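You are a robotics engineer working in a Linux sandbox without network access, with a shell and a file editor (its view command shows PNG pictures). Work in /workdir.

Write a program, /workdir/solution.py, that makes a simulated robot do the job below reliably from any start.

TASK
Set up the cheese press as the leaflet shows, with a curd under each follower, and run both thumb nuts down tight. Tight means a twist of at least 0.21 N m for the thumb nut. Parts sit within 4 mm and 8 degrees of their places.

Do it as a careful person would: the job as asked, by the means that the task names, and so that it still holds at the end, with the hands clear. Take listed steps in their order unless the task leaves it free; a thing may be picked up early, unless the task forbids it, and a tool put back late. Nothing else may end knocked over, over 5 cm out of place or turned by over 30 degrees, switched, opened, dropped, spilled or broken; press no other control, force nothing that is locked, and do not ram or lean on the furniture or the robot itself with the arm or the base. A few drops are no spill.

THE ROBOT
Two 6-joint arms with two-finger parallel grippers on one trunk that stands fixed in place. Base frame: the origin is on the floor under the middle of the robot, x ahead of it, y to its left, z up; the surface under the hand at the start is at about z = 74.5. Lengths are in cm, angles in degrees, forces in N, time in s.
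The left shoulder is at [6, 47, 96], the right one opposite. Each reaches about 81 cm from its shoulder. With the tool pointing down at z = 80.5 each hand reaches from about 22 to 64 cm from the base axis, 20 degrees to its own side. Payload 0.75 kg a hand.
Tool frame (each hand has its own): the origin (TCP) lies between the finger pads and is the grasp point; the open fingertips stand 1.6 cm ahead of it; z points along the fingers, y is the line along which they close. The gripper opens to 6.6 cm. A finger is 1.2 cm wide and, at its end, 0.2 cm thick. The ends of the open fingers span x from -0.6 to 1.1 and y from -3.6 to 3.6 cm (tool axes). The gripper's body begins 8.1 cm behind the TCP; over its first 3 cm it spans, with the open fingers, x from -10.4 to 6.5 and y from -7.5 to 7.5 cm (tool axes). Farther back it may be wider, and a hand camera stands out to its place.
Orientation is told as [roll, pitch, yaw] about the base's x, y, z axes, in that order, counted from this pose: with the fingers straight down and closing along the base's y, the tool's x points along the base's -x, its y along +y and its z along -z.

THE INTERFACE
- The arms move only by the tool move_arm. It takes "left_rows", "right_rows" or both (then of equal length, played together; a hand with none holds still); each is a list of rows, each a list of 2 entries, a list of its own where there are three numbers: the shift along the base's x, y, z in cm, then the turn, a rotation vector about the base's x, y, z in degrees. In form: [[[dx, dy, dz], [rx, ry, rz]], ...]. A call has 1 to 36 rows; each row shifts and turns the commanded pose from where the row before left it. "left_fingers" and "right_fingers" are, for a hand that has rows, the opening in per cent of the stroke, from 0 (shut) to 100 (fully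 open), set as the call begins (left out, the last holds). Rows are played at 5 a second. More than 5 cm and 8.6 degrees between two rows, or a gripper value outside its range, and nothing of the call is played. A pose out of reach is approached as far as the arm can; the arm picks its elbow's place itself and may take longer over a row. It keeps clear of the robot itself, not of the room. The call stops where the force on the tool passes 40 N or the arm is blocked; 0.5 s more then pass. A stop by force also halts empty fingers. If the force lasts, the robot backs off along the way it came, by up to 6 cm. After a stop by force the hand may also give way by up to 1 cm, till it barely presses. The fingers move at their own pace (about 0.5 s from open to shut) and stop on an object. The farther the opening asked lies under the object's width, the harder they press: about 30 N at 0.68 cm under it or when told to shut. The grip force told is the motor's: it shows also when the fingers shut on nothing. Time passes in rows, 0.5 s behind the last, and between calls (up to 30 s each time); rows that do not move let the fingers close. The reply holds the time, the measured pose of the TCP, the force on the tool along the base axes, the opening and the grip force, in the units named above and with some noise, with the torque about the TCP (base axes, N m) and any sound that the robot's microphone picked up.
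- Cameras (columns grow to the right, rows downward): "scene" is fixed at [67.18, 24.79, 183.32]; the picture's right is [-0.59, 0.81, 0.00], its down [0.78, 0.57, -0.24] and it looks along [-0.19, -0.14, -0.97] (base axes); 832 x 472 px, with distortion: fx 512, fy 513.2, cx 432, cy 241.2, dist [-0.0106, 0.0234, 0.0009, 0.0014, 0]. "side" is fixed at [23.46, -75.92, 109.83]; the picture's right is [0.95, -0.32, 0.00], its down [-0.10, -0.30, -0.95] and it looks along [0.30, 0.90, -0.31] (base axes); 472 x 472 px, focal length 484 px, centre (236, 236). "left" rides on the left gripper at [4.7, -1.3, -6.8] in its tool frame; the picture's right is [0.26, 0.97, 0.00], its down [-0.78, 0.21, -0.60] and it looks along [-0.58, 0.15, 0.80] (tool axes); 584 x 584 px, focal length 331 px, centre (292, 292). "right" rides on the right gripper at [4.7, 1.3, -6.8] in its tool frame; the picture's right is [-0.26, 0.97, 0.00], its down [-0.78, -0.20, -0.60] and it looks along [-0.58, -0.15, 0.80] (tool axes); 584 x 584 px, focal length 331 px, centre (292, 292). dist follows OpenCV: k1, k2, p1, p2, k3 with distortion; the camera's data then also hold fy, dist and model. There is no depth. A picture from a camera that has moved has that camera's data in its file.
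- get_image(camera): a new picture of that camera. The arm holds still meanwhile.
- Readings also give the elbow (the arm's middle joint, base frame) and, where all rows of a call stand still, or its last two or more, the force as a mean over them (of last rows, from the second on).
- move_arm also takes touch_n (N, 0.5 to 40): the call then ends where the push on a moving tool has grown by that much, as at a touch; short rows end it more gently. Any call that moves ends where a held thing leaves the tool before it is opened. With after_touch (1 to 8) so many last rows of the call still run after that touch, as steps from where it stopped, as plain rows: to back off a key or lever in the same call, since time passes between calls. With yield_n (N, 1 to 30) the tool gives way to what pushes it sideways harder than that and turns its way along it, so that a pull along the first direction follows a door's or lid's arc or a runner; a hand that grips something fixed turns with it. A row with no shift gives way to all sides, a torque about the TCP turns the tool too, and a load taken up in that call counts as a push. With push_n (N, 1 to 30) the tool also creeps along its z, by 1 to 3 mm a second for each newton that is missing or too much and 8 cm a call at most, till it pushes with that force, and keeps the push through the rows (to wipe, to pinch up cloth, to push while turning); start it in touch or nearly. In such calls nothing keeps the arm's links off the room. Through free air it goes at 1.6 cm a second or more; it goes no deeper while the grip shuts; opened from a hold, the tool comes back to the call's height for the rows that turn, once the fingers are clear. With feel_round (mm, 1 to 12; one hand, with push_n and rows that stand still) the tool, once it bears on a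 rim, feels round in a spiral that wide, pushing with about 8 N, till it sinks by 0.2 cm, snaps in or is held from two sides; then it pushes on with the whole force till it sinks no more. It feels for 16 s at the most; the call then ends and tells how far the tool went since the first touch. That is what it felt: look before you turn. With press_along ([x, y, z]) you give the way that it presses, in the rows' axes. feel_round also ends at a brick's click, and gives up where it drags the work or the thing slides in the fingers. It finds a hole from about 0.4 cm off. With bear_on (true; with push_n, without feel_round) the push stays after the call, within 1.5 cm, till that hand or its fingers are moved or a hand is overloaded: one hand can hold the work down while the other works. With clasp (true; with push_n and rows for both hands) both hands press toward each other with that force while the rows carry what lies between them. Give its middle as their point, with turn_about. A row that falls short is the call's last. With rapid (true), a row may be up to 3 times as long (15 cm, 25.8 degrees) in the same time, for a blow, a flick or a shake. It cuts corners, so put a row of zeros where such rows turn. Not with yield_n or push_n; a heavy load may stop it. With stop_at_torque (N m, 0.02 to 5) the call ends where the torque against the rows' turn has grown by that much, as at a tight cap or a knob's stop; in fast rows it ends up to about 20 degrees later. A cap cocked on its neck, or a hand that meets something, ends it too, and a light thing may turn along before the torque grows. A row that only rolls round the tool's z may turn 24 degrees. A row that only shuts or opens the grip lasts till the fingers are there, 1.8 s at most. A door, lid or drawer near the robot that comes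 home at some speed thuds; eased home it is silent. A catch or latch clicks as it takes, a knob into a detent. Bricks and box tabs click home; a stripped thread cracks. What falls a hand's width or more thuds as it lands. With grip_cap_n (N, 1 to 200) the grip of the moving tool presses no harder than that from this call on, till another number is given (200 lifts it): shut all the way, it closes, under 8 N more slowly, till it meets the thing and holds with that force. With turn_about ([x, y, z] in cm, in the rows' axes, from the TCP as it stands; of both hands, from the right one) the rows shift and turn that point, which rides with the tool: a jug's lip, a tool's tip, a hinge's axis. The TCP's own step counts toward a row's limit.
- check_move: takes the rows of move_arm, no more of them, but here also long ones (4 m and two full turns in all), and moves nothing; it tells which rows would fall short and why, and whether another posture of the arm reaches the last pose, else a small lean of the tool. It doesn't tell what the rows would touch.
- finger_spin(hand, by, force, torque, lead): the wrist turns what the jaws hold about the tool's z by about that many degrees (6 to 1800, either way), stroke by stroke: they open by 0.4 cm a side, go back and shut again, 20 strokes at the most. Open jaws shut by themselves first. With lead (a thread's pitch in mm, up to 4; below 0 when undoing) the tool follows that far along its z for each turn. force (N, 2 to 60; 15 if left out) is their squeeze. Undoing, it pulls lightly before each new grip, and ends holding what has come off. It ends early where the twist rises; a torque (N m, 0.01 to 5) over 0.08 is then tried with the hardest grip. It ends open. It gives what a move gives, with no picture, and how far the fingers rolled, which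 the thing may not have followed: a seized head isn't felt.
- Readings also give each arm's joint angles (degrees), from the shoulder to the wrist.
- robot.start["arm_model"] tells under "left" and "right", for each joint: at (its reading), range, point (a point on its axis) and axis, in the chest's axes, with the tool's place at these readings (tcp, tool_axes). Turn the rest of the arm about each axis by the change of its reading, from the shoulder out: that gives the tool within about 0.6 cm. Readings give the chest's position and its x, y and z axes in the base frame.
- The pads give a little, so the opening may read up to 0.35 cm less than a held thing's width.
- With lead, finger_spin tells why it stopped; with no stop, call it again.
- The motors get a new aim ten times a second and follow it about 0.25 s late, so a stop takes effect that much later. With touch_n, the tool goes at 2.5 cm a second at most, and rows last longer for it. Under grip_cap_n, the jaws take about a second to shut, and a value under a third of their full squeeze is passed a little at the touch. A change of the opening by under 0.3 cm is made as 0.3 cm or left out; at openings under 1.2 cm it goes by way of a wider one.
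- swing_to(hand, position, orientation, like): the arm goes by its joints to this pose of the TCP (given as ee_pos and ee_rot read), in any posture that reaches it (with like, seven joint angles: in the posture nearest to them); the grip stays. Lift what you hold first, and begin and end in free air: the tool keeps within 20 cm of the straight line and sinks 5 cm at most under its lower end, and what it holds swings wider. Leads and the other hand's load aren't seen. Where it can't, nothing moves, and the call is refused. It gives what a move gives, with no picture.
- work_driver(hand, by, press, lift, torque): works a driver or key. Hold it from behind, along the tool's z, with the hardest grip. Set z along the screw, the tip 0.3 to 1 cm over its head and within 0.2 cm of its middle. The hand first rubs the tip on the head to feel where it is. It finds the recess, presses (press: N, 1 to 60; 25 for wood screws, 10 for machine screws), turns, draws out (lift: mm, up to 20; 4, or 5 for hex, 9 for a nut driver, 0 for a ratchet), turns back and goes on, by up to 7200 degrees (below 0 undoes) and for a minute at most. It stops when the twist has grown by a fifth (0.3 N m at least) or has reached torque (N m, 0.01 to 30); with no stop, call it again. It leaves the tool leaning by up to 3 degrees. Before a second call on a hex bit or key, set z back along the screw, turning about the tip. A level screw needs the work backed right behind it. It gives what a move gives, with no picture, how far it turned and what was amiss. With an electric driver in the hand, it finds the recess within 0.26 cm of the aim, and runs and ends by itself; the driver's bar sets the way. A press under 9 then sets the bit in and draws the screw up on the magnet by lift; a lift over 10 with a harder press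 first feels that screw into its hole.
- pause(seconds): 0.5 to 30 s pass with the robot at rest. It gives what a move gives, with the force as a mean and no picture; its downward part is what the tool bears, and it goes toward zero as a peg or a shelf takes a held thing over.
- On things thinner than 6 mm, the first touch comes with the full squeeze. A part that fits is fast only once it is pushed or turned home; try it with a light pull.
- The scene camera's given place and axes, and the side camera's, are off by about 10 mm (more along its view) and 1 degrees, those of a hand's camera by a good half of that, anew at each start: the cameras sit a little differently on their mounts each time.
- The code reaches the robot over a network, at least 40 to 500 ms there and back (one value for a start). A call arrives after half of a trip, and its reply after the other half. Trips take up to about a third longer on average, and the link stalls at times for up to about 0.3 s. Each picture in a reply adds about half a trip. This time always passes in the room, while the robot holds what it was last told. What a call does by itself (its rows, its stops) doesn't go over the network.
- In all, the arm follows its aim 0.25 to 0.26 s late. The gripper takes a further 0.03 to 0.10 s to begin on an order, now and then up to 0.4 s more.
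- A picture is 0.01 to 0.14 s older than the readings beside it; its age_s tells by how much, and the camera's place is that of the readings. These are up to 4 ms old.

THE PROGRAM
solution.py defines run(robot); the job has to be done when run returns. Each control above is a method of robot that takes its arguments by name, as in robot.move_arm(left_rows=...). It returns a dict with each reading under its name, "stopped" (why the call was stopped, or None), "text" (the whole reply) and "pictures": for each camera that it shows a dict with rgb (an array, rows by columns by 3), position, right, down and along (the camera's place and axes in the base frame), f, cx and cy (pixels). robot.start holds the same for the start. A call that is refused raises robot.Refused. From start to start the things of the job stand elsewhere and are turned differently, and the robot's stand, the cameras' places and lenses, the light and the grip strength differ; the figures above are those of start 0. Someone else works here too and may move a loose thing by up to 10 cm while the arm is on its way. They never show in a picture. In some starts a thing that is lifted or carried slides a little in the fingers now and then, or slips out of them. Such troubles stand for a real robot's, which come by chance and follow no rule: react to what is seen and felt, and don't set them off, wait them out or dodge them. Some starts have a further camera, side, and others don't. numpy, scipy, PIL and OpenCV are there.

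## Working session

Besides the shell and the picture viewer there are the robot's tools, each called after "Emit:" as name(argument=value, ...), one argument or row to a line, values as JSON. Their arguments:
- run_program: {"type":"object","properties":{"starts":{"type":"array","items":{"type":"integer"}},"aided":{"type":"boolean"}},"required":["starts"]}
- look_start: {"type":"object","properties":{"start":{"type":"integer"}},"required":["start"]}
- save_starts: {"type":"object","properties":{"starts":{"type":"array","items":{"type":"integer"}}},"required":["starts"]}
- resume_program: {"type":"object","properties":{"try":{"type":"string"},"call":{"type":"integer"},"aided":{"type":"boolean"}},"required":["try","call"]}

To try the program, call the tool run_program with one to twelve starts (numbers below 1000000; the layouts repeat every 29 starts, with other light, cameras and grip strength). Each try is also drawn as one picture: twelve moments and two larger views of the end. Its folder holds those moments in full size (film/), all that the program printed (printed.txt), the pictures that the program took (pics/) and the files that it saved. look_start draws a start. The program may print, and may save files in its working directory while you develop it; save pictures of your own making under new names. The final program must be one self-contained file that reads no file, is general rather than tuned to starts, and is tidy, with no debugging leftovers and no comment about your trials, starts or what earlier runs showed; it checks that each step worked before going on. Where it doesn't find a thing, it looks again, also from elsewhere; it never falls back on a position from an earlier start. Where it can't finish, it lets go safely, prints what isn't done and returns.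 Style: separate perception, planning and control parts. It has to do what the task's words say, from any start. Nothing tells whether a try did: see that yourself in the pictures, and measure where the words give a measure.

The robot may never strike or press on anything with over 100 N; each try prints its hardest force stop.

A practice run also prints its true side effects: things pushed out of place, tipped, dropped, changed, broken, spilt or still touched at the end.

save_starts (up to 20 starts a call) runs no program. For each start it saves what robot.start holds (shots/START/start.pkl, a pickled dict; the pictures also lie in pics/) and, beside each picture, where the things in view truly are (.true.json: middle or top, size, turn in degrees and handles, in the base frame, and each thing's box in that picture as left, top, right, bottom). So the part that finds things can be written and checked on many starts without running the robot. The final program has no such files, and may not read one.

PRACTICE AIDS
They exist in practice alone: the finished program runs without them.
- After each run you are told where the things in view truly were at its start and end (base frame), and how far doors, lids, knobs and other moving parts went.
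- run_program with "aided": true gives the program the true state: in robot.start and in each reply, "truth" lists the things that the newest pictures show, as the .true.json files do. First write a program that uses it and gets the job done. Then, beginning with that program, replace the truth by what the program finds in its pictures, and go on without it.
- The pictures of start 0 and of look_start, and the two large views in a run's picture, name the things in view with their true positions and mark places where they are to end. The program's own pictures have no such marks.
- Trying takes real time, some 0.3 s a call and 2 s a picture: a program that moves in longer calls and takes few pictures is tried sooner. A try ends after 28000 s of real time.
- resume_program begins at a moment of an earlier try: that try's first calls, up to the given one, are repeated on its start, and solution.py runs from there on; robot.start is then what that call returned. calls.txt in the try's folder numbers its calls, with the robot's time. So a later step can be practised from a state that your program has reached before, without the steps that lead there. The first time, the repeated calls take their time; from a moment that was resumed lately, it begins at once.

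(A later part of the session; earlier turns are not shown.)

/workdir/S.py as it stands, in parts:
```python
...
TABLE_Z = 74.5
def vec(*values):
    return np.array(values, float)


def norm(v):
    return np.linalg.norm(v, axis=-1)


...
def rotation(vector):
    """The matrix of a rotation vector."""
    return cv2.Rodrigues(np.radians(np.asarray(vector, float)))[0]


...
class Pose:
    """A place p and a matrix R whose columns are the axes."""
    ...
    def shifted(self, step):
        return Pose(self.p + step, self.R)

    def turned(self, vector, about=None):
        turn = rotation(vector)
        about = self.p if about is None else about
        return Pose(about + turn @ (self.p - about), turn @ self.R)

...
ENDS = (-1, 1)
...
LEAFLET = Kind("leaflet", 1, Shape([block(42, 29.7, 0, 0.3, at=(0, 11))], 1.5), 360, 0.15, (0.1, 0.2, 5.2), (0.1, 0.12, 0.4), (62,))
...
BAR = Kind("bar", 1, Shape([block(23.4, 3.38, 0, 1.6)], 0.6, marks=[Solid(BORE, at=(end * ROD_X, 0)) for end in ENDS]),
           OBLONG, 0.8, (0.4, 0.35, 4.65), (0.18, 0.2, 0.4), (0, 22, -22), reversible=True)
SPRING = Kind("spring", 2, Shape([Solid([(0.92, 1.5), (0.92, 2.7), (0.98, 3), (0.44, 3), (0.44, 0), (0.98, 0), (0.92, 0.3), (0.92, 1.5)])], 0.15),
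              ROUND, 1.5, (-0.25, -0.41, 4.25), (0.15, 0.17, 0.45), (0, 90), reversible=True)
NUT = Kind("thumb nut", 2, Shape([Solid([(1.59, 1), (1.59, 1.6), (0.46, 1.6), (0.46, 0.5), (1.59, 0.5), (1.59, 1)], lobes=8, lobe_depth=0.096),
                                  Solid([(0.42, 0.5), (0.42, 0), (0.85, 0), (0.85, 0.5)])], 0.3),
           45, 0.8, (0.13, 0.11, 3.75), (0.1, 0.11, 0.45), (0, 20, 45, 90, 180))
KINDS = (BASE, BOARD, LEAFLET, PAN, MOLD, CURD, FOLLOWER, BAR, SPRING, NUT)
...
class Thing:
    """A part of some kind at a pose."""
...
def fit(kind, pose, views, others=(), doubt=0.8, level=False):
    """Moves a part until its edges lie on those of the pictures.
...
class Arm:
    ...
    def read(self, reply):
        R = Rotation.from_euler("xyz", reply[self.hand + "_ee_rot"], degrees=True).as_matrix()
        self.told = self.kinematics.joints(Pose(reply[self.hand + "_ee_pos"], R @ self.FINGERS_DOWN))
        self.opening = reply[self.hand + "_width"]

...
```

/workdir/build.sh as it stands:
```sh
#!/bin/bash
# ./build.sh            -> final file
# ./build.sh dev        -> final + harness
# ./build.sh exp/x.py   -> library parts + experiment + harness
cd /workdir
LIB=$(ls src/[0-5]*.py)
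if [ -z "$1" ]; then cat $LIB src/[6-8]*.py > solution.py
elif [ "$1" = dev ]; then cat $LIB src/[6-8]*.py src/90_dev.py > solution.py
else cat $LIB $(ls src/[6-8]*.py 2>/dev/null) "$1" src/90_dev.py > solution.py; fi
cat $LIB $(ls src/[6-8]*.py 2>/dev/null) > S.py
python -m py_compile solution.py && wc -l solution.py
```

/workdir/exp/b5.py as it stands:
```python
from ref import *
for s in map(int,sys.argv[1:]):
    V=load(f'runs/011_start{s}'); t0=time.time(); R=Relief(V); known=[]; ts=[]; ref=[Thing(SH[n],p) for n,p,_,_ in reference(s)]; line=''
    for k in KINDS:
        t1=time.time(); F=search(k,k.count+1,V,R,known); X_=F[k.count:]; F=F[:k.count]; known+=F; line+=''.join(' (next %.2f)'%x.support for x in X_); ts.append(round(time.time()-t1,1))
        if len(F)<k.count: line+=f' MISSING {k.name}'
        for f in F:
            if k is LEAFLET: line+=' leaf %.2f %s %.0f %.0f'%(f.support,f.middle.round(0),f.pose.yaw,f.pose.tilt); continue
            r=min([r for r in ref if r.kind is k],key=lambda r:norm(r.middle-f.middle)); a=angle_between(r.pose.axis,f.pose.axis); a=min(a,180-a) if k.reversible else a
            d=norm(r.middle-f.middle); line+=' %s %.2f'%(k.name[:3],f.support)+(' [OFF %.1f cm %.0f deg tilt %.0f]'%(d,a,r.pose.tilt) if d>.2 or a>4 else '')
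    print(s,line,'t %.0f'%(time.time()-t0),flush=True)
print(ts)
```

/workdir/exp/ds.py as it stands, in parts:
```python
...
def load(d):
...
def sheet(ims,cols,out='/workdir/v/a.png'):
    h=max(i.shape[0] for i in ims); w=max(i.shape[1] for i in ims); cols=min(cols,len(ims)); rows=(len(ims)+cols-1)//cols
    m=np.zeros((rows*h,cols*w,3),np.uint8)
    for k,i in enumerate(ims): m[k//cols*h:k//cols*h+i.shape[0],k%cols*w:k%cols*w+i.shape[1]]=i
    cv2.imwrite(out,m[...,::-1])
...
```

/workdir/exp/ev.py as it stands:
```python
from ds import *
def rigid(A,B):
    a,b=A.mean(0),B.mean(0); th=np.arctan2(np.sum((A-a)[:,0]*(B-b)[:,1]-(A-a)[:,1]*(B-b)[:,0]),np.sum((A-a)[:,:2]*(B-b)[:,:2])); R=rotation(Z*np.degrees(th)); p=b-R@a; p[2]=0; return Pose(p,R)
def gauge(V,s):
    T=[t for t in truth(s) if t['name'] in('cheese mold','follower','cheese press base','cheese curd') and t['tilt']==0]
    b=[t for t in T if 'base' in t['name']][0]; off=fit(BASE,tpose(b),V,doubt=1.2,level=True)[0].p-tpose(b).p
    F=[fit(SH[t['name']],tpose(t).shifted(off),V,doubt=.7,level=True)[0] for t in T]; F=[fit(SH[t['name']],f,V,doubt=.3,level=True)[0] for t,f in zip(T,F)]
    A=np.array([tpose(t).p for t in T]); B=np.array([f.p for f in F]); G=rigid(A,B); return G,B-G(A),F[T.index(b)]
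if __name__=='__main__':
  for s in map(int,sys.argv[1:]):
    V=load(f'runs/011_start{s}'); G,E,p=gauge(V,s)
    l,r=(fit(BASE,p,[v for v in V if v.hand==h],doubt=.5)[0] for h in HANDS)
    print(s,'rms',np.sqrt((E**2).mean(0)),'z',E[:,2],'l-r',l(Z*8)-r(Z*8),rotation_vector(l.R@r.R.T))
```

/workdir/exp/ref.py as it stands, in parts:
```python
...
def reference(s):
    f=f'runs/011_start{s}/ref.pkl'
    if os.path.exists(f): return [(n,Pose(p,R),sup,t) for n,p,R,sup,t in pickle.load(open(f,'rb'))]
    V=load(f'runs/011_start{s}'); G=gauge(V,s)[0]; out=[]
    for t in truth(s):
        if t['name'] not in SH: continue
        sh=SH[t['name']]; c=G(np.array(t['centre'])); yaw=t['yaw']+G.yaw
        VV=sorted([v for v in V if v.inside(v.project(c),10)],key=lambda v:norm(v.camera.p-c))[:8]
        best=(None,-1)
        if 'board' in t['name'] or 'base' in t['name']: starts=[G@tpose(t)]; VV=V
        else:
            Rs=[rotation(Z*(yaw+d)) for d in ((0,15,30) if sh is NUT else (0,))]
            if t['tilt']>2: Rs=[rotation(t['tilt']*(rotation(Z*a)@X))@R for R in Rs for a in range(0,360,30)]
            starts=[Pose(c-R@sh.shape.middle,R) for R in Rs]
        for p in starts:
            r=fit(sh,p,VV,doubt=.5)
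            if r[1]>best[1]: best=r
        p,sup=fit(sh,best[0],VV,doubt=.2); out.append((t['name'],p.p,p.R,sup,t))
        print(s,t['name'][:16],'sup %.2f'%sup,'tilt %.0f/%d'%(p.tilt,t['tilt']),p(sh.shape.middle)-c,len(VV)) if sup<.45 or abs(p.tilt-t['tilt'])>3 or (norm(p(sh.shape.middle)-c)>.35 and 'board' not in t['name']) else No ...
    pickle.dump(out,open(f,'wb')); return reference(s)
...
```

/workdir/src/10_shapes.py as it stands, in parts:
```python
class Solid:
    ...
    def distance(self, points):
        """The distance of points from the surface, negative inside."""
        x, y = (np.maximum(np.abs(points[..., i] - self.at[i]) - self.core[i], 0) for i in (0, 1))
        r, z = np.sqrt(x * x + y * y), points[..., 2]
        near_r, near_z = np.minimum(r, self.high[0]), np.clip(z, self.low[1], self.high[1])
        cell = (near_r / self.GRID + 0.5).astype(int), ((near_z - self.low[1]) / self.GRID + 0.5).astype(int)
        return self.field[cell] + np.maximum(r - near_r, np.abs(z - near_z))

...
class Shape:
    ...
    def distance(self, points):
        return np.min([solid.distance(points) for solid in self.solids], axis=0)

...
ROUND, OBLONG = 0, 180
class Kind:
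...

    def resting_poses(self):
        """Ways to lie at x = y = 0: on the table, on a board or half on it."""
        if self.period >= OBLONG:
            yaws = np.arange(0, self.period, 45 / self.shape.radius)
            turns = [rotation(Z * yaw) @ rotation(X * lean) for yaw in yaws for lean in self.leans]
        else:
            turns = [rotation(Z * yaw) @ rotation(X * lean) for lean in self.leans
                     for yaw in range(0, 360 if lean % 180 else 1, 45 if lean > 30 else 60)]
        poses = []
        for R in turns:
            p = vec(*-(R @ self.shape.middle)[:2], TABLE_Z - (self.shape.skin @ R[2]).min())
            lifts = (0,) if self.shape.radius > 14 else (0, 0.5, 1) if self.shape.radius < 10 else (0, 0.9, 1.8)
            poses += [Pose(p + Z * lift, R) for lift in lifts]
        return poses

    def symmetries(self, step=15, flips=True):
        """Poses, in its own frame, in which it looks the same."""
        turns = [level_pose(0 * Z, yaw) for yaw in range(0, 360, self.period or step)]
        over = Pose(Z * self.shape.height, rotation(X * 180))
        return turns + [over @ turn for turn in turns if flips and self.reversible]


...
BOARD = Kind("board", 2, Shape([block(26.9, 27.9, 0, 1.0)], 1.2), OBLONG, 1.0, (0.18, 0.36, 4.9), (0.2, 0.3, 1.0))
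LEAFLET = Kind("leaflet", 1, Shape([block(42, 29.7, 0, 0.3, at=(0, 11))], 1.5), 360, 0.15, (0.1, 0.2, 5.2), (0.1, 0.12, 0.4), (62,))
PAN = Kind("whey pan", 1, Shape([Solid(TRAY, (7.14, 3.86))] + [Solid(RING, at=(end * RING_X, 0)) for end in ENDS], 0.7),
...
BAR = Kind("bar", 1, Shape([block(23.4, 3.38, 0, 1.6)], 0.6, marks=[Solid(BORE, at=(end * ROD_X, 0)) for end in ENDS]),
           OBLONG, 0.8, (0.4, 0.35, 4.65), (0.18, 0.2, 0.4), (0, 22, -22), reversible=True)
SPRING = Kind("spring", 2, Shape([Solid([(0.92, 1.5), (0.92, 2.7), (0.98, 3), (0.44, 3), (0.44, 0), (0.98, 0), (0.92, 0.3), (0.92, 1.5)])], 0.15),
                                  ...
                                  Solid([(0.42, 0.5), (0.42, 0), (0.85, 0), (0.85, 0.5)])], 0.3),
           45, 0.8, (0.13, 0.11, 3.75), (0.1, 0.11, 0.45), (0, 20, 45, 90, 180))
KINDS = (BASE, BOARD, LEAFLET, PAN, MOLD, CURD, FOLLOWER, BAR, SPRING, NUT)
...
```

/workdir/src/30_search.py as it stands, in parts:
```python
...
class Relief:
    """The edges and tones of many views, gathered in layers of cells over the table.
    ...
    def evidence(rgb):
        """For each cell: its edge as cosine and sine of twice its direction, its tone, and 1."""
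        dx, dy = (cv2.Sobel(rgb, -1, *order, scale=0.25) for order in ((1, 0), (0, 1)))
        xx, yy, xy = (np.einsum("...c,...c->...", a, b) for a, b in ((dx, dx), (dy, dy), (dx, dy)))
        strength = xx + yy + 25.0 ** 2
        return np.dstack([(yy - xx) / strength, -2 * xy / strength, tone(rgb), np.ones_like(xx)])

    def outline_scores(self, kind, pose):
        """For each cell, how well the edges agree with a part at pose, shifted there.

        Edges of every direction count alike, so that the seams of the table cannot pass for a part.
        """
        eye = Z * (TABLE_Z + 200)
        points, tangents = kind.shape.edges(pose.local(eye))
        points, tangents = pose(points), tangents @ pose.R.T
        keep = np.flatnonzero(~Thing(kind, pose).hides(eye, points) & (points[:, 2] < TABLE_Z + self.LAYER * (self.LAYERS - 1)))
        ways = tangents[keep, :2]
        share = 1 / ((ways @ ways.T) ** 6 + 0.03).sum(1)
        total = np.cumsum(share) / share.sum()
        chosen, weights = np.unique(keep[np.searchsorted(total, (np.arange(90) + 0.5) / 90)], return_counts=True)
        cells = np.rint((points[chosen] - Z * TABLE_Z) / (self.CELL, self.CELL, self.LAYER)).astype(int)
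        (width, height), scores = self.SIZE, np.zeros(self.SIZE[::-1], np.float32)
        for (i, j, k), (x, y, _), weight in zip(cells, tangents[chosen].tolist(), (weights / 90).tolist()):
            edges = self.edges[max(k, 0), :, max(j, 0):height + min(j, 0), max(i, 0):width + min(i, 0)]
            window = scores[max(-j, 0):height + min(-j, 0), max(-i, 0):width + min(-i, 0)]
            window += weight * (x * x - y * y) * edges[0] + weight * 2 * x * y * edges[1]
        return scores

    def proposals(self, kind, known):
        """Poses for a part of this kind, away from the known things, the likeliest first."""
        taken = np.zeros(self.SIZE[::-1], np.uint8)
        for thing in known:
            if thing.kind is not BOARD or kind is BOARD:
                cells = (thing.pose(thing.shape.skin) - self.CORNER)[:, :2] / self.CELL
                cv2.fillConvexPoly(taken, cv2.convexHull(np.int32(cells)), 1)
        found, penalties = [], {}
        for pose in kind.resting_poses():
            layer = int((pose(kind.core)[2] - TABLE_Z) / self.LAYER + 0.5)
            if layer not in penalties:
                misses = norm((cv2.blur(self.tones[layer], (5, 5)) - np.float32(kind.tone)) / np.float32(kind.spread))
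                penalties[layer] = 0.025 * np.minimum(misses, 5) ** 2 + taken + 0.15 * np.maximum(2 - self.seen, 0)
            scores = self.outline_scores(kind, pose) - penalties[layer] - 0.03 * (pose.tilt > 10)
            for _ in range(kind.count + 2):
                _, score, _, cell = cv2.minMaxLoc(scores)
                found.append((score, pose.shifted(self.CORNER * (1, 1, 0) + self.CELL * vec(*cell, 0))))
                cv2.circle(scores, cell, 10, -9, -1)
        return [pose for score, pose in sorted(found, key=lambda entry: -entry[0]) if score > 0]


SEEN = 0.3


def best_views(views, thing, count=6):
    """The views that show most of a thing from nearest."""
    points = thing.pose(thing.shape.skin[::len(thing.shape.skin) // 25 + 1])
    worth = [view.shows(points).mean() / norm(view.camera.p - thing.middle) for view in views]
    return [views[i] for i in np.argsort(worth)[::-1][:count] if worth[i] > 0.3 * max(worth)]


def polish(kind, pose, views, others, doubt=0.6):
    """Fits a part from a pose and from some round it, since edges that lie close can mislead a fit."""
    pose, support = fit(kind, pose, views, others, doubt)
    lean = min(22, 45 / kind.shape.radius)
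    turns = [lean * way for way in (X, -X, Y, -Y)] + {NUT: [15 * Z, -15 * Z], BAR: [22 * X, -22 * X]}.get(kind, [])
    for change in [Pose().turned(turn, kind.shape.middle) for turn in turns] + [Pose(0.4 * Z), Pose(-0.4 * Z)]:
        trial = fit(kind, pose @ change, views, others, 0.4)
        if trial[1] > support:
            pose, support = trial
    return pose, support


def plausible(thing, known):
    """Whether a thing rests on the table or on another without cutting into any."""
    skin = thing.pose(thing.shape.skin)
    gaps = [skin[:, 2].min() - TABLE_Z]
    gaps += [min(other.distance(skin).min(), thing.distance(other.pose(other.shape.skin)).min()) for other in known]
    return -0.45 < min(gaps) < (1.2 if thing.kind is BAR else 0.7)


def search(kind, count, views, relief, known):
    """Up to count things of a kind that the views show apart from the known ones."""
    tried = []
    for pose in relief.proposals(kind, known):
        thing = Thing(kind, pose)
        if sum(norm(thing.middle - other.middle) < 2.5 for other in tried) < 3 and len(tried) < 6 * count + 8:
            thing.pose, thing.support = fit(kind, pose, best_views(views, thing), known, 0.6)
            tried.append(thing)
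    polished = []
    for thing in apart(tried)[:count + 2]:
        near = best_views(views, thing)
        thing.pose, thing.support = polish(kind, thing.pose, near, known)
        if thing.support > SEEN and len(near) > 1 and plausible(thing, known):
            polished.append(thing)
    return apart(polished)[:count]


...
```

```bash
cd /workdir; export OMP_NUM_THREADS=1; python - <<'E'
s=open('src/10_shapes.py').read()
a=s.index('    def resting_poses'); b=s.index('    def symmetries')
s=s[:a]+'''    def attitudes(self):
        """The ways in which it may be turned at rest, as closely spaced as a search needs them."""
        if self.period >= OBLONG:
            return [rotation(Z * yaw) @ rotation(X * lean) for yaw in np.arange(0, self.period, 45 / min(self.shape.radius, 14))
                    for lean in self.leans]
        return [rotation(Z * yaw) @ rotation(X * lean) for lean in self.leans
                for yaw in range(0, 360 if lean % 180 else 1, 45 if lean > 30 else 60)]

    def resting_poses(self):
        """Poses at x = y = 0: on the table, on a board or half on it."""
        lifts = (0,) if self.shape.radius > 14 else (0, 0.5, 1) if self.shape.radius < 10 else (0, 0.9, 1.8)
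        return [Pose([*-(R @ self.shape.middle)[:2], TABLE_Z + lift - (self.shape.skin @ R[2]).min()], R)
                for R in self.attitudes() for lift in lifts]

'''+s[b:]
s=s.replace('(0, 20, 45, 90, 180))','(0, 20, 45, 180))').replace('(0.1, 0.12, 0.4), (62,))','(0.1, 0.12, 0.4), (60,))')
open('src/10_shapes.py','w').write(s)
s=open('src/30_search.py').read()
a=s.index('    def proposals'); b=s.index('SEEN = ')
s=s[:a]+'''    def proposals(self, kind, known):
        """Poses for a part of this kind at different places, away from the known things, the likeliest first."""
        taken = np.zeros(self.SIZE[::-1], np.uint8)
        for thing in known:
            if thing.kind is not BOARD or kind is BOARD:
                cells = (thing.pose(thing.shape.skin) - self.CORNER)[:, :2] / self.CELL
                cv2.fillConvexPoly(taken, cv2.convexHull(np.int32(cells)), 1)
        barred = cv2.dilate(taken, np.ones((7, 7))) + 0.15 * np.maximum(2 - self.seen, 0)
        best, which = np.full(taken.shape, -9, np.float32), np.zeros(taken.shape, int)
        poses, penalties = kind.resting_poses(), {}
        for k, pose in enumerate(poses):
            layer = int((pose(kind.core)[2] - TABLE_Z) / self.LAYER + 0.5)
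            if layer not in penalties:
                misses = norm((cv2.blur(self.tones[layer], (5, 5)) - np.float32(kind.tone)) / np.float32(kind.spread))
                penalties[layer] = 0.025 * np.minimum(misses, 5) ** 2 + barred
            scores = self.outline_scores(kind, pose) - penalties[layer] - 0.03 * (pose.tilt > 10)
            which[scores > best] = k
            best = np.maximum(best, scores)
        while True:
            _, score, _, cell = cv2.minMaxLoc(best)
            if score < -0.1:
                return
            yield poses[which[cell[::-1]]].shifted(self.CORNER * (1, 1, 0) + self.CELL * vec(*cell, 0))
            cv2.circle(best, cell, 8, -9, -1)


'''+s[b:]
s=s.replace('SEEN = 0.3','SEEN, SURE = 0.3, 0.48')
a=s.index('def search')
s=s[:a]+'''def identify(kind, pose, views, known):
    """The thing of this kind that fits the views best near a pose, however it is turned there."""
    thing = Thing(kind, pose)
    views, middle = best_views(views, thing), thing.middle
    fits = [fit(kind, pose, views, known, 0.7)]
    if fits[0][1] < SURE and kind.period < OBLONG:
        fits += [fit(kind, Pose(middle - R @ kind.shape.middle, R), views, known, 0.7) for R in kind.attitudes()]
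    thing.pose, thing.support = polish(kind, max(fits, key=lambda entry: entry[1])[0], views, known)
    return thing if thing.support > SEEN and len(views) > 1 and plausible(thing, known) else None


def search(kind, count, views, relief, known):
    """Up to count things of a kind that the views show apart from the known ones."""
    found = []
    for pose in itertools.islice(relief.proposals(kind, known), count + 7):
        sure = [thing for thing in found if thing.support > SURE]
        if len(sure) >= count:
            break
        if all(thing.distance(pose(kind.shape.middle)) > 1 for thing in sure):
            found += filter(None, [identify(kind, pose, views, known)])
        found.sort(key=lambda thing: -thing.support)
        found = [a for k, a in enumerate(found) if all(norm(a.middle - b.middle) > a.shape.radius for b in found[:k])]
    return found[:count]
'''
open('src/30_search.py','w').write(s)
d=open('exp/b5.py').read()
d=d.replace("F=search(k,k.count+1,","F=search(k,k.count,")
open('exp/b5.py','w').write(d)
E
./build.sh exp/e7.py; (python exp/b5.py 0 1 2 4 9 10 & python exp/b5.py 13 14 16 23 27; wait)
```

```text
1006 solution.py
0  bas 0.65 boa 0.62 boa 0.57 [OFF 57.8 cm 0 deg tilt 0] leaf 0.66 [71. 10. 78.] -90 60 whe 0.62 mol 0.74 mol 0.71 cur 0.54 cur 0.53 fol 0.61 fol 0.60 bar 0.62 spr 0.79 spr 0.78 thu 0.70 thu 0.69 t 18
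13  bas 0.63 boa 0.64 boa 0.55 leaf 0.67 [73.  7. 78.] -89 60 whe 0.61 mol 0.71 mol 0.69 cur 0.57 cur 0.52 fol 0.62 fol 0.56 MISSING bar spr 0.80 spr 0.78 thu 0.68 thu 0.65 t 21
1  bas 0.61 boa 0.63 boa 0.54 leaf 0.64 [72. 10. 78.] -92 60 whe 0.61 mol 0.71 mol 0.70 cur 0.60 cur 0.59 fol 0.60 fol 0.58 bar 0.60 spr 0.73 spr 0.69 thu 0.70 thu 0.46 t 30
14  bas 0.67 boa 0.64 boa 0.59 leaf 0.66 [72. 14. 78.] -90 60 whe 0.64 mol 0.71 mol 0.61 cur 0.54 cur 0.52 fol 0.59 fol 0.56 bar 0.56 spr 0.75 spr 0.39 [OFF 1.0 cm 7 deg tilt 90] thu 0.65 thu 0.34 t 31
16  bas 0.65 boa 0.66 boa 0.61 leaf 0.61 [72. 10. 78.] -90 60 whe 0.61 mol 0.67 mol 0.65 cur 0.56 cur 0.52 fol 0.67 fol 0.61 bar 0.62 spr 0.76 spr 0.73 thu 0.74 thu 0.73 t 18
2  bas 0.56 boa 0.58 boa 0.50 leaf 0.55 [73.  5. 78.] -90 60 whe 0.57 [OFF 0.2 cm 5 deg tilt 0] mol 0.64 [OFF 0.4 cm 0 deg tilt 13] mol 0.62 cur 0.56 cur 0.51 fol 0.61 fol 0.58 bar 0.63 spr 0.71 spr 0.67 thu 0.61 thu 0.46 t 23
23  bas 0.67 boa 0.70 boa 0.59 leaf 0.66 [72. 10. 78.] -90 60 whe 0.59 mol 0.74 mol 0.68 cur 0.59 cur 0.58 fol 0.67 fol 0.62 bar 0.63 spr 0.74 spr 0.59 thu 0.70 thu 0.39 t 30
4  bas 0.59 boa 0.65 boa 0.59 MISSING leaflet whe 0.55 [OFF 0.5 cm 11 deg tilt 10] mol 0.66 mol 0.58 cur 0.54 cur 0.44 fol 0.64 fol 0.56 bar 0.58 spr 0.68 spr 0.45 [OFF 1.0 cm 3 deg tilt 90] thu 0.66 thu 0.66 t 31
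27  bas 0.64 boa 0.70 boa 0.60 leaf 0.61 [72.  9. 78.] -89 60 whe 0.65 mol 0.70 mol 0.68 cur 0.58 cur 0.57 fol 0.67 fol 0.56 bar 0.60 spr 0.64 spr 0.61 thu 0.70 thu 0.70 t 19
[1.9, 1.1, 0.6, 2.6, 1.0, 1.0, 1.1, 3.7, 2.1, 1.4]
9  bas 0.59 boa 0.61 boa 0.54 leaf 0.70 [77.  6. 78.] -91 60 whe 0.58 mol 0.70 mol 0.70 cur 0.54 cur 0.47 fol 0.52 fol 0.46 bar 0.46 spr 0.77 spr 0.72 thu 0.60 thu 0.51 t 35
10  bas 0.61 boa 0.61 boa 0.58 [OFF 58.4 cm 0 deg tilt 0] leaf 0.68 [73. 15. 78.] -89 60 whe 0.55 mol 0.65 mol 0.58 cur 0.57 cur 0.47 fol 0.71 fol 0.64 bar 0.36 [OFF 1.0 cm 5 deg tilt 20] spr 0.67 spr 0.66 thu 0.74 thu 0.70 t 26
[1.8, 1.1, 0.7, 2.6, 0.8, 7.6, 1.2, 6.3, 1.0, 1.4]
```

```bash
cd /workdir; export OMP_NUM_THREADS=1; python - <<'E'
s=open('src/30_search.py').read()
a=s.index('def polish'); b=s.index('def plausible')
s=s[:a]+'''def polish(kind, pose, views, others, doubt=0.6):
    """Fits a part from a pose and from some round it, since edges that lie close can mislead a fit."""
    shape, (pose, support) = kind.shape, fit(kind, pose, views, others, doubt)
    extent = np.ptp(shape.skin, axis=0)
    turns = [min(22, 140 / max(extent[1], extent[2])) * X, min(22, 140 / max(extent[0], extent[2])) * Y]
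    turns += [15 * Z] if kind is NUT else []
    shifts = [0.5 * Z] + {SPRING: [1.0 * Z], BAR: [1.2 * X]}.get(kind, [])
    changes = [Pose().turned(way * turn, shape.middle) for turn in turns for way in ENDS]
    changes += [Pose(way * shift) for shift in shifts for way in ENDS]
    for _ in range(3):
        before = support
        for change in changes:
            pose, support = max((pose, support), fit(kind, pose @ change, views, others, 0.45), key=lambda entry: entry[1])
        if support < before + 0.04:
            break
    return pose, support


'''+s[b:]
open('src/30_search.py','w').write(s)
E
cat > exp/b6.py <<'E'
from ref import *
for s,k in((13,BAR),(10,BAR),(4,LEAFLET)):
    V=load(f'runs/011_start{s}'); R=Relief(V); ref=[Thing(SH[n],p) for n,p,_,_ in reference(s)]; known=[r for r in ref if KINDS.index(r.kind)<KINDS.index(k)]
    for r in ref:
        if r.kind is k:
            c=r.middle; i,j,l=np.rint((c-R.CORNER)/(.25,.25,.5)).astype(int); print('true',c,r.pose.yaw,r.pose.tilt,'score',R.outline_scores(k,r.pose.shifted(-c*(1,1,0)))[j-1:j+2,i-1:i+2].max(),'tone',cv2.blur(R.tones[l],(5,5))[j,i],fit(k,r.pose,best_views(V,r),known,.3)[1])
    for p in itertools.islice(R.proposals(k,known),6):
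        c=p(k.shape.middle); i,j,l=np.rint((c-R.CORNER)/(.25,.25,.5)).astype(int); t=Thing(k,p); t.pose,su=polish(k,p,best_views(V,t),known)
        print(s,k.name,c,round(p.yaw),round(p.tilt),'score %.2f'%R.outline_scores(k,p.shifted(-c*(1,1,0)))[j,i],cv2.blur(R.tones[l],(5,5))[j,i],'->',t.middle,'%.2f'%su,plausible(t,known))
E
./build.sh exp/e7.py; python exp/b6.py
```

```text
1012 solution.py
true [ 69.05 -27.81  76.66] 57.15795862550518 23.402492334936532 score 0.26913175 tone [0.64 0.62 4.07] 0.511044156929222
13 bar [ 76.75 -41.5   75.3 ] 92 0 score 0.25 [0.41 0.44 4.79] -> [ 78.2  -41.46  74.62] 0.27 False
13 bar [ 38.  -16.   75.3] 88 0 score 0.24 [0.33 0.37 4.95] -> [ 37.96 -15.91  75.02] 0.21 False
13 bar [ 46.   -46.25  75.3 ] 92 0 score 0.23 [0.38 0.41 4.85] -> [ 46.14 -46.29  74.75] 0.20 False
13 bar [ 38.25 -39.5   75.3 ] 92 0 score 0.23 [0.33 0.4  4.96] -> [ 38.32 -39.32  74.13] 0.14 False
13 bar [ 38.  -35.5  75.3] 92 0 score 0.22 [0.4  0.46 4.83] -> [ 38.03 -34.09  73.98] 0.13 False
13 bar [ 37.75 -10.75  75.3 ] 92 0 score 0.22 [0.38 0.42 4.88] -> [ 38.19 -11.36  73.96] 0.09 False
true [ 69.6  -20.74  76.63] -128.73438549849695 19.85299910478528 score 0.25982845 tone [0.49 0.45 4.37] 0.5329705472635882
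10 bar [ 77.25 -33.    75.3 ] 92 0 score 0.24 [0.31 0.39 4.95] -> [ 78.63 -33.27  73.81] 0.23 False
10 bar [38.75 46.5  75.3 ] 88 0 score 0.21 [0.35 0.39 4.85] -> [38.77 47.33 74.52] 0.16 False
10 bar [ 65.75 -33.    75.3 ] 88 0 score 0.22 [0.3  0.36 4.97] -> [ 66.33 -33.26  74.78] 0.26 False
10 bar [ 70.5  -21.25  77.1 ] 46 0 score 0.20 [0.47 0.45 4.54] -> [ 70.24 -21.23  76.74] 0.35 True
10 bar [ 62.  -33.5  75.3] 88 0 score 0.21 [0.32 0.36 4.93] -> [ 62.39 -33.25  74.55] 0.20 False
10 bar [ 34.75 -25.    75.3 ] 88 0 score 0.23 [0.27 0.38 5.04] -> [ 34.76 -24.77  75.15] 0.19 True
4 leaflet [ 46.25 -11.25  77.91] 0 60 score 0.12 [0.1  0.21 5.35] -> [ 46.23 -11.4   77.75] 0.17 True
4 leaflet [ 50.   -34.25  77.91] 0 60 score 0.11 [0.06 0.18 5.44] -> [ 50.02 -33.92  77.97] 0.20 True
4 leaflet [49.5  42.25 77.91] -177 60 score 0.10 [0.09 0.22 5.16] -> [49.58 42.52 78.01] 0.21 True
4 leaflet [ 46.25 -13.75  77.91] 0 60 score 0.11 [0.07 0.18 5.41] -> [ 46.15 -14.12  77.56] 0.05 False
4 leaflet [53.25 46.   77.91] 180 60 score 0.10 [0.11 0.23 5.19] -> [53.18 45.67 77.3 ] 0.23 False
4 leaflet [ 46.25 -16.    77.91] 180 60 score 0.10 [0.07 0.18 5.4 ] -> [ 46.57 -15.57  78.25] 0.16 True
```

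```bash
cd /workdir; export OMP_NUM_THREADS=1; python - <<'E'
s=open('src/30_search.py').read()
a=s.index('        ways = tangents[keep, :2]'); b=s.index('    def proposals')
s=s[:a]+'''        cells = np.rint((points - Z * TABLE_Z) / (self.CELL, self.CELL, self.LAYER)).astype(int)
        lengthwise = np.abs(tangents[keep] @ pose.R[:, 0]) > 0.7
        (width, height), scores = self.SIZE, np.zeros((2, *self.SIZE[::-1]), np.float32)
        for score, group in zip(scores, (keep[lengthwise], keep[~lengthwise])):
            group = group[::len(group) // 45 + 1]
            for (i, j, k), (x, y, _) in zip(cells[group], tangents[group].tolist()):
                edges = self.edges[max(k, 0), :, max(j, 0):height + min(j, 0), max(i, 0):width + min(i, 0)]
                score[max(-j, 0):height + min(-j, 0), max(-i, 0):width + min(-i, 0)] += (x * x - y * y) * edges[0] + 2 * x * y * edges[1]
            score /= len(group) + 1
        return 0.75 * scores.min(0) + 0.25 * scores.max(0)

'''+s[b:]
s=s.replace("Edges of every direction count alike, so that the seams of the table cannot pass for a part.","Edges along it and across it must both agree, so that the table's seams cannot pass for a part.")
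open('src/30_search.py','w').write(s)
s=open('src/10_shapes.py').read()
s=s.replace('(0.4, 0.35, 4.65), (0.18, 0.2, 0.4)','(0.48, 0.43, 4.4), (0.22, 0.25, 0.4)')
open('src/10_shapes.py','w').write(s)
E
cat >> exp/b6.py <<'E'
for s in (4,0,2,9,13):
    V=load(f'runs/011_start{s}'); R=Relief(V); k=LEAFLET
    p,su=max((fit(k,Pose([x,y,77.9],rotation(Z*-90)@rotation(X*60)),V,doubt=1.5) for x in (71,73,75,77) for y in (3,6,9,12,15)),key=lambda e:e[1]); c=p(k.shape.middle); i,j,l=np.rint((c-R.CORNER)/(.25,.25,.5)).astype(int)
    print(s,c,p.yaw,p.tilt,su,R.outline_scores(k,p.shifted(-c*(1,1,0)))[j-1:j+2,i-1:i+2].max(),cv2.blur(R.tones[l],(5,5))[j,i],R.seen[j,i])
E
./build.sh exp/e7.py; python exp/b6.py
```

```text
1011 solution.py
true [ 69.05 -27.81  76.66] 57.15795862550518 23.402492334936532 score 0.22922379 tone [0.64 0.62 4.07] 0.511044156929222
13 bar [ 46.   -46.25  75.3 ] 92 0 score 0.23 [0.38 0.41 4.85] -> [ 46.14 -46.29  74.75] 0.20 False
13 bar [49.75 59.75 75.3 ] 92 0 score 0.20 [0.44 0.44 4.52] -> [49.7  59.79 75.51] 0.27 False
13 bar [42.25 59.75 75.3 ] 92 0 score 0.18 [0.45 0.48 4.6 ] -> [42.19 59.77 75.25] 0.27 False
13 bar [ 38.25 -16.    75.3 ] 88 0 score 0.23 [0.34 0.37 4.94] -> [ 38.08 -15.78  74.63] 0.20 False
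13 bar [ 52.75 -42.75  76.2 ] 92 0 score 0.22 [0.35 0.41 4.89] -> [ 53.76 -42.72  75.45] 0.25 False
13 bar [ 45.75 -44.25  75.3 ] 92 0 score 0.21 [0.38 0.41 4.85] -> [ 45.98 -44.79  74.69] 0.19 False
true [ 69.6  -20.74  76.63] -128.73438549849695 19.85299910478528 score 0.216111 tone [0.49 0.45 4.37] 0.5329705472635882
10 bar [ 70.5  -21.25  77.1 ] 46 0 score 0.18 [0.47 0.45 4.54] -> [ 70.24 -21.23  76.74] 0.35 True
10 bar [ 62.  -33.5  75.3] 88 0 score 0.22 [0.32 0.36 4.93] -> [ 62.39 -33.25  74.55] 0.20 False
10 bar [ 66.  -28.5  75.3] 88 0 score 0.17 [0.44 0.38 4.33] -> [ 66.75 -28.67  73.76] 0.32 False
10 bar [ 65.75 -33.    75.3 ] 88 0 score 0.21 [0.3  0.36 4.97] -> [ 66.33 -33.26  74.78] 0.26 False
10 bar [ 42.5  -34.75  75.3 ] 92 0 score 0.23 [0.27 0.37 5.04] -> [ 42.73 -34.7   74.33] 0.16 False
10 bar [ 62.75 -31.    75.3 ] 84 0 score 0.15 [0.36 0.36 4.63] -> [ 62.5  -31.92  75.47] 0.19 False
4 leaflet [73.    5.5  77.91] -90 60 score 0.23 [0.02 0.06 5.49] -> [72.6   5.4  78.44] 0.60 True
4 leaflet [ 42.   -33.    77.91] -87 60 score 0.16 [0.12 0.24 5.05] -> [ 42.12 -32.97  77.78] 0.11 True
4 leaflet [42.25 42.   77.91] -90 60 score 0.15 [0.1  0.25 5.31] -> [42.87 41.71 77.58] 0.11 False
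4 leaflet [42.25 24.5  77.91] -90 60 score 0.14 [0.09 0.23 5.33] -> [43.35 24.22 77.36] 0.14 True
4 leaflet [68.5   8.75 77.91] 93 60 score 0.14 [0.12 0.16 5.22] -> [68.85  9.68 78.56] 0.14 True
4 leaflet [69.    5.5  77.91] 90 60 score 0.16 [0.07 0.11 5.35] -> [69.2   6.03 78.49] 0.15 True
4 [72.66  5.45 78.34] -89.51899499939161 60.3260115213671 0.6508660308582863 0.25051045 [0.03 0.07 5.49] 3.511539
0 [70.76 10.16 78.31] -89.88370506760438 60.053790258531045 0.6429257696548564 0.26677206 [0.07 0.09 5.43] 4.223982
2 [72.61  4.7  78.35] -89.53401271475998 59.9029899856848 0.5174910031131152 0.25165883 [0.04 0.08 5.47] 3.612655
9 [76.9   6.02 78.27] -91.00532188698733 60.09912262752956 0.7361905168033478 0.2501778 [0.11 0.14 5.2 ] 3.2560968
13 [72.68  7.01 78.3 ] -88.9315973733859 60.013156962298034 0.7467263485194715 0.22505592 [0.05 0.1  5.46] 3.9646897
```

```bash
cd /workdir; export OMP_NUM_THREADS=1; python - <<'E'
s=open('src/30_search.py').read()
s=s.replace('''        dx, dy = (cv2.Sobel(rgb, -1,''','''        seamless = cv2.morphologyEx(rgb, cv2.MORPH_CLOSE, np.ones((3, 3)))
        dx, dy = (cv2.Sobel(seamless, -1,''')
s=s.replace("0.025 * np.minimum(misses, 5) ** 2","0.02 * np.minimum(misses, 5) ** 2")
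open('src/30_search.py','w').write(s)
s=open('src/10_shapes.py').read()
s=s.replace('(0.1, 0.2, 5.2), (0.1, 0.12, 0.4)','(0.05, 0.1, 5.4), (0.1, 0.12, 0.4)')
open('src/10_shapes.py','w').write(s)
E
./build.sh exp/e7.py; (python exp/b5.py 0 1 2 4 9 10 & python exp/b5.py 13 14 16 23 27; wait)
```

```text
1012 solution.py
0  bas 0.64 boa 0.62 boa 0.57 [OFF 57.8 cm 0 deg tilt 0] leaf 0.66 [71. 10. 78.] -90 60 whe 0.62 mol 0.74 mol 0.70 cur 0.54 cur 0.53 fol 0.61 fol 0.60 bar 0.62 spr 0.79 spr 0.78 thu 0.70 thu 0.69 t 18
13  bas 0.63 boa 0.64 boa 0.54 leaf 0.67 [73.  7. 78.] -89 60 whe 0.61 mol 0.71 mol 0.69 cur 0.57 cur 0.50 fol 0.62 fol 0.56 MISSING bar spr 0.80 spr 0.78 thu 0.68 thu 0.65 t 22
1  bas 0.61 boa 0.63 boa 0.54 leaf 0.64 [72. 10. 78.] -92 60 whe 0.61 mol 0.71 mol 0.70 cur 0.60 cur 0.59 fol 0.60 fol 0.59 bar 0.60 spr 0.73 spr 0.69 thu 0.70 thu 0.46 t 28
14  bas 0.67 boa 0.64 boa 0.59 leaf 0.64 [72. 14. 78.] -91 60 whe 0.64 mol 0.71 mol 0.61 [OFF 0.3 cm 1 deg tilt 0] cur 0.54 cur 0.52 fol 0.59 fol 0.56 bar 0.54 spr 0.75 spr 0.57 thu 0.65 thu 0.33 t 27
16  bas 0.65 boa 0.66 boa 0.61 leaf 0.61 [72. 10. 78.] -90 60 whe 0.60 mol 0.67 mol 0.65 cur 0.56 cur 0.52 fol 0.65 fol 0.61 bar 0.61 spr 0.76 spr 0.73 thu 0.74 thu 0.73 t 18
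2  bas 0.56 boa 0.58 boa 0.50 leaf 0.55 [73.  5. 78.] -90 60 whe 0.57 mol 0.64 [OFF 0.4 cm 0 deg tilt 13] mol 0.61 cur 0.56 cur 0.51 fol 0.61 fol 0.58 bar 0.31 [OFF 1.6 cm 8 deg tilt 7] spr 0.71 spr 0.67 thu 0.61 thu 0.46 t 28
23  bas 0.67 boa 0.70 boa 0.59 leaf 0.65 [72. 10. 78.] -90 60 whe 0.59 mol 0.74 mol 0.68 cur 0.59 cur 0.58 fol 0.68 fol 0.62 bar 0.63 spr 0.74 spr 0.59 thu 0.70 thu 0.39 t 27
4  bas 0.59 boa 0.65 boa 0.59 leaf 0.60 [73.  5. 78.] -90 60 whe 0.54 [OFF 0.5 cm 10 deg tilt 10] mol 0.66 mol 0.58 cur 0.54 cur 0.47 fol 0.64 fol 0.57 MISSING bar spr 0.69 spr 0.63 thu 0.66 thu 0.66 t 29
27  bas 0.64 boa 0.70 boa 0.60 leaf 0.61 [72.  9. 78.] -89 60 whe 0.65 mol 0.71 mol 0.70 cur 0.57 cur 0.57 fol 0.66 fol 0.57 bar 0.60 spr 0.63 spr 0.62 thu 0.70 thu 0.70 t 18
[1.7, 1.0, 1.0, 1.9, 1.2, 1.1, 1.2, 4.0, 1.4, 1.5]
9  bas 0.59 boa 0.61 boa 0.54 leaf 0.70 [77.  6. 78.] -91 60 whe 0.58 mol 0.70 mol 0.70 cur 0.54 cur 0.47 fol 0.52 fol 0.46 bar 0.46 spr 0.77 spr 0.72 thu 0.60 thu 0.51 t 42
10  bas 0.61 boa 0.61 boa 0.57 [OFF 58.4 cm 0 deg tilt 0] leaf 0.67 [73. 15. 78.] -89 60 whe 0.55 [OFF 0.3 cm 2 deg tilt 0] mol 0.64 mol 0.58 cur 0.57 cur 0.47 fol 0.71 fol 0.64 bar 0.35 [OFF 0.8 cm 4 deg tilt 20] spr 0.67 spr 0.66 thu 0.73 thu 0.70 t 31
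[1.7, 1.0, 1.0, 2.2, 1.0, 7.8, 1.2, 9.7, 1.4, 1.6]
```

```bash
cd /workdir; export OMP_NUM_THREADS=1; cat > exp/b8.py <<'E'
from ref import *
ims=[];im2=[]
for s in (2,4,10,13,9,0,16,23):
    V=load(f'runs/011_start{s}'); R=Relief(V); T=R.tones[4]
    l=T@np.linalg.inv(np.float32([[1, 0, 1 / 3], [-1, 1, 1 / 3], [0, -1, 1 / 3]])); ims.append(np.uint8(np.clip(np.exp(l)-8,0,255))[40:290,70:]); im2.append(np.uint8(np.clip(norm(np.moveaxis(R.edges[5],0,-1))*500,0,255))[40:290,70:,None].repeat(3,2))
sheet(ims+im2,8)
E
python exp/b8.py
```

```text
(no output)
```

View /workdir/v/a.png

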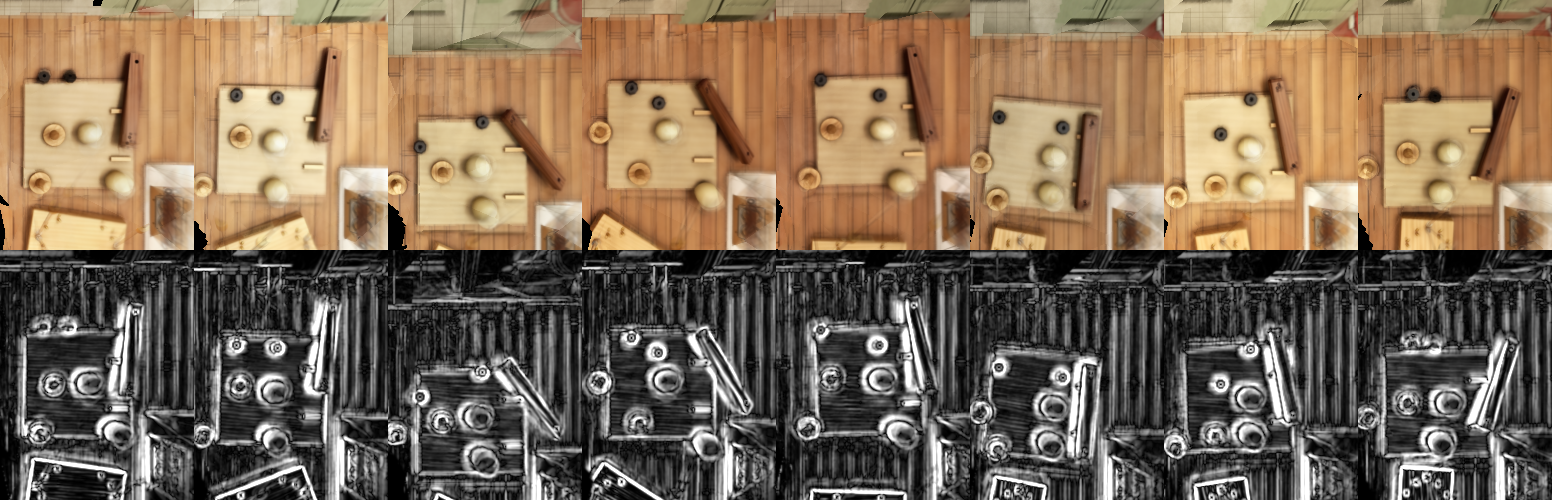

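```bash
cd /workdir; export OMP_NUM_THREADS=1; python - <<'E'
s=open('src/30_search.py').read()
a=s.index('def polish'); b=s.index('def plausible')
s=s[:a]+'''def polish(kind, pose, views, others, doubt=0.6, patience=10):
    """Fits a part from a pose and from many round it, since edges that lie close can mislead a fit."""
    pose, support = fit(kind, pose, views, others, doubt)
    x, y, z = extent = np.ptp(kind.shape.skin, axis=0)
    turn, shift = np.minimum(16, 100 / vec(max(y, z), max(x, z), max(x, y))), np.where(extent >= extent.max(), 0.7, 0.35)
    dice, idle = np.random.default_rng(len(views)), 0
    while idle < (patience if support > 0.62 else 2.5 * patience):
        change = Pose(dice.normal(0, shift)).turned(dice.normal(0, turn), kind.shape.middle)
        trial = fit(kind, pose @ change, views, others, 0.5)
        idle = 0 if trial[1] > support + 0.02 else idle + 1
        pose, support = max((pose, support), trial, key=lambda entry: entry[1])
    return pose, support


'''+s[b:]
s=s.replace('''    def proposals(self''','''    def darkness(self, kind, pose, layer):
        """For each cell, how much darker than its surroundings a part at pose would be there."""
        cells = np.int32(np.rint(pose(kind.shape.skin)[:, :2] / self.CELL))
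        half = np.abs(cells).max() + 7
        inside = cv2.fillConvexPoly(np.zeros((2 * half + 1,) * 2, np.float32), cv2.convexHull(cells + half), 1)
        round_it = cv2.dilate(inside, np.ones((13, 13))) - cv2.dilate(inside, np.ones((3, 3)))
        return cv2.filter2D(self.tones[layer, ..., 2], -1, round_it / round_it.sum() - inside / inside.sum())

    def proposals(self''')
s=s.replace('''            which[scores > best] = k''','''            if kind in (BAR, SPRING, NUT):
                scores += 0.6 * np.minimum(self.darkness(kind, pose, layer), 0.5)
            which[scores > best] = k''')
s=s.replace('''    thing.pose, thing.support = polish(kind, max(fits, key=lambda entry: entry[1])[0], views, known)
''','''    pose, support = max(fits, key=lambda entry: entry[1])
    thing.pose, thing.support = polish(kind, pose, views, known, patience=2 if kind in (BOARD, LEAFLET) else 10 if support > 0.15 else 3)
''')
open('src/30_search.py','w').write(s)
E
./build.sh exp/e7.py; (python exp/b5.py 0 1 2 4 9 10 & python exp/b5.py 13 14 16 23 27; wait)
```

```text
1019 solution.py
0  bas 0.64 boa 0.62 boa 0.57 [OFF 57.8 cm 0 deg tilt 0] leaf 0.66 [71. 10. 78.] -90 60 whe 0.62 mol 0.74 mol 0.70 cur 0.54 cur 0.53 fol 0.62 fol 0.60 bar 0.62 spr 0.79 spr 0.78 thu 0.70 thu 0.69 t 28
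13  bas 0.63 boa 0.64 boa 0.54 leaf 0.66 [73.  7. 78.] -89 60 whe 0.61 mol 0.71 mol 0.69 cur 0.57 cur 0.50 fol 0.62 fol 0.56 bar 0.51 spr 0.80 spr 0.78 thu 0.68 thu 0.65 t 32
14  bas 0.67 boa 0.64 boa 0.59 leaf 0.64 [72. 14. 78.] -91 60 whe 0.64 mol 0.71 mol 0.61 [OFF 0.3 cm 1 deg tilt 0] cur 0.54 cur 0.52 fol 0.59 fol 0.56 bar 0.54 spr 0.74 spr 0.57 thu 0.65 thu 0.34 t 41
1  bas 0.61 boa 0.62 boa 0.53 leaf 0.64 [72. 10. 78.] -92 60 whe 0.61 mol 0.71 mol 0.70 cur 0.60 cur 0.59 fol 0.60 fol 0.59 bar 0.60 spr 0.73 spr 0.69 thu 0.70 thu 0.46 t 51
16  bas 0.65 boa 0.66 boa 0.61 leaf 0.61 [72. 10. 78.] -90 60 whe 0.60 mol 0.67 mol 0.65 cur 0.56 cur 0.52 fol 0.65 fol 0.61 bar 0.61 spr 0.75 spr 0.73 thu 0.74 thu 0.74 t 29
2  bas 0.57 boa 0.58 boa 0.50 leaf 0.54 [73.  5. 78.] -90 60 whe 0.57 mol 0.65 [OFF 0.4 cm 0 deg tilt 13] mol 0.62 cur 0.57 cur 0.51 fol 0.62 fol 0.58 bar 0.31 [OFF 1.7 cm 9 deg tilt 7] spr 0.71 spr 0.67 thu 0.61 thu 0.46 t 61
23  bas 0.67 boa 0.70 boa 0.59 leaf 0.65 [72. 10. 78.] -90 60 whe 0.59 mol 0.74 mol 0.68 cur 0.60 cur 0.58 fol 0.67 fol 0.62 bar 0.63 spr 0.75 spr 0.59 thu 0.70 thu 0.40 t 41
27  bas 0.64 boa 0.70 boa 0.60 leaf 0.61 [72.  9. 78.] -89 60 whe 0.64 mol 0.71 mol 0.70 cur 0.58 cur 0.57 fol 0.66 fol 0.57 bar 0.60 spr 0.62 [OFF 0.2 cm 8 deg tilt 82] spr 0.61 thu 0.70 thu 0.70 t 28
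[2.4, 0.9, 1.0, 2.4, 1.5, 2.9, 2.3, 7.8, 2.5, 1.9]
4  bas 0.60 boa 0.64 boa 0.58 leaf 0.60 [73.  5. 78.] -90 60 whe 0.64 mol 0.66 mol 0.59 cur 0.56 cur 0.47 fol 0.64 fol 0.56 bar 0.58 spr 0.69 spr 0.63 thu 0.66 thu 0.66 t 46
9  bas 0.60 boa 0.60 boa 0.54 leaf 0.70 [77.  6. 78.] -91 60 whe 0.57 mol 0.70 mol 0.70 cur 0.54 cur 0.49 fol 0.52 fol 0.46 MISSING bar spr 0.78 spr 0.72 thu 0.60 thu 0.51 t 56
10  bas 0.61 boa 0.61 boa 0.57 [OFF 58.4 cm 0 deg tilt 0] leaf 0.67 [73. 15. 78.] -89 60 whe 0.55 mol 0.64 mol 0.59 cur 0.58 cur 0.47 fol 0.71 fol 0.64 bar 0.53 spr 0.67 spr 0.66 thu 0.74 thu 0.70 t 39
[4.0, 0.9, 0.8, 3.4, 1.4, 14.3, 1.4, 7.2, 1.5, 1.8]
```

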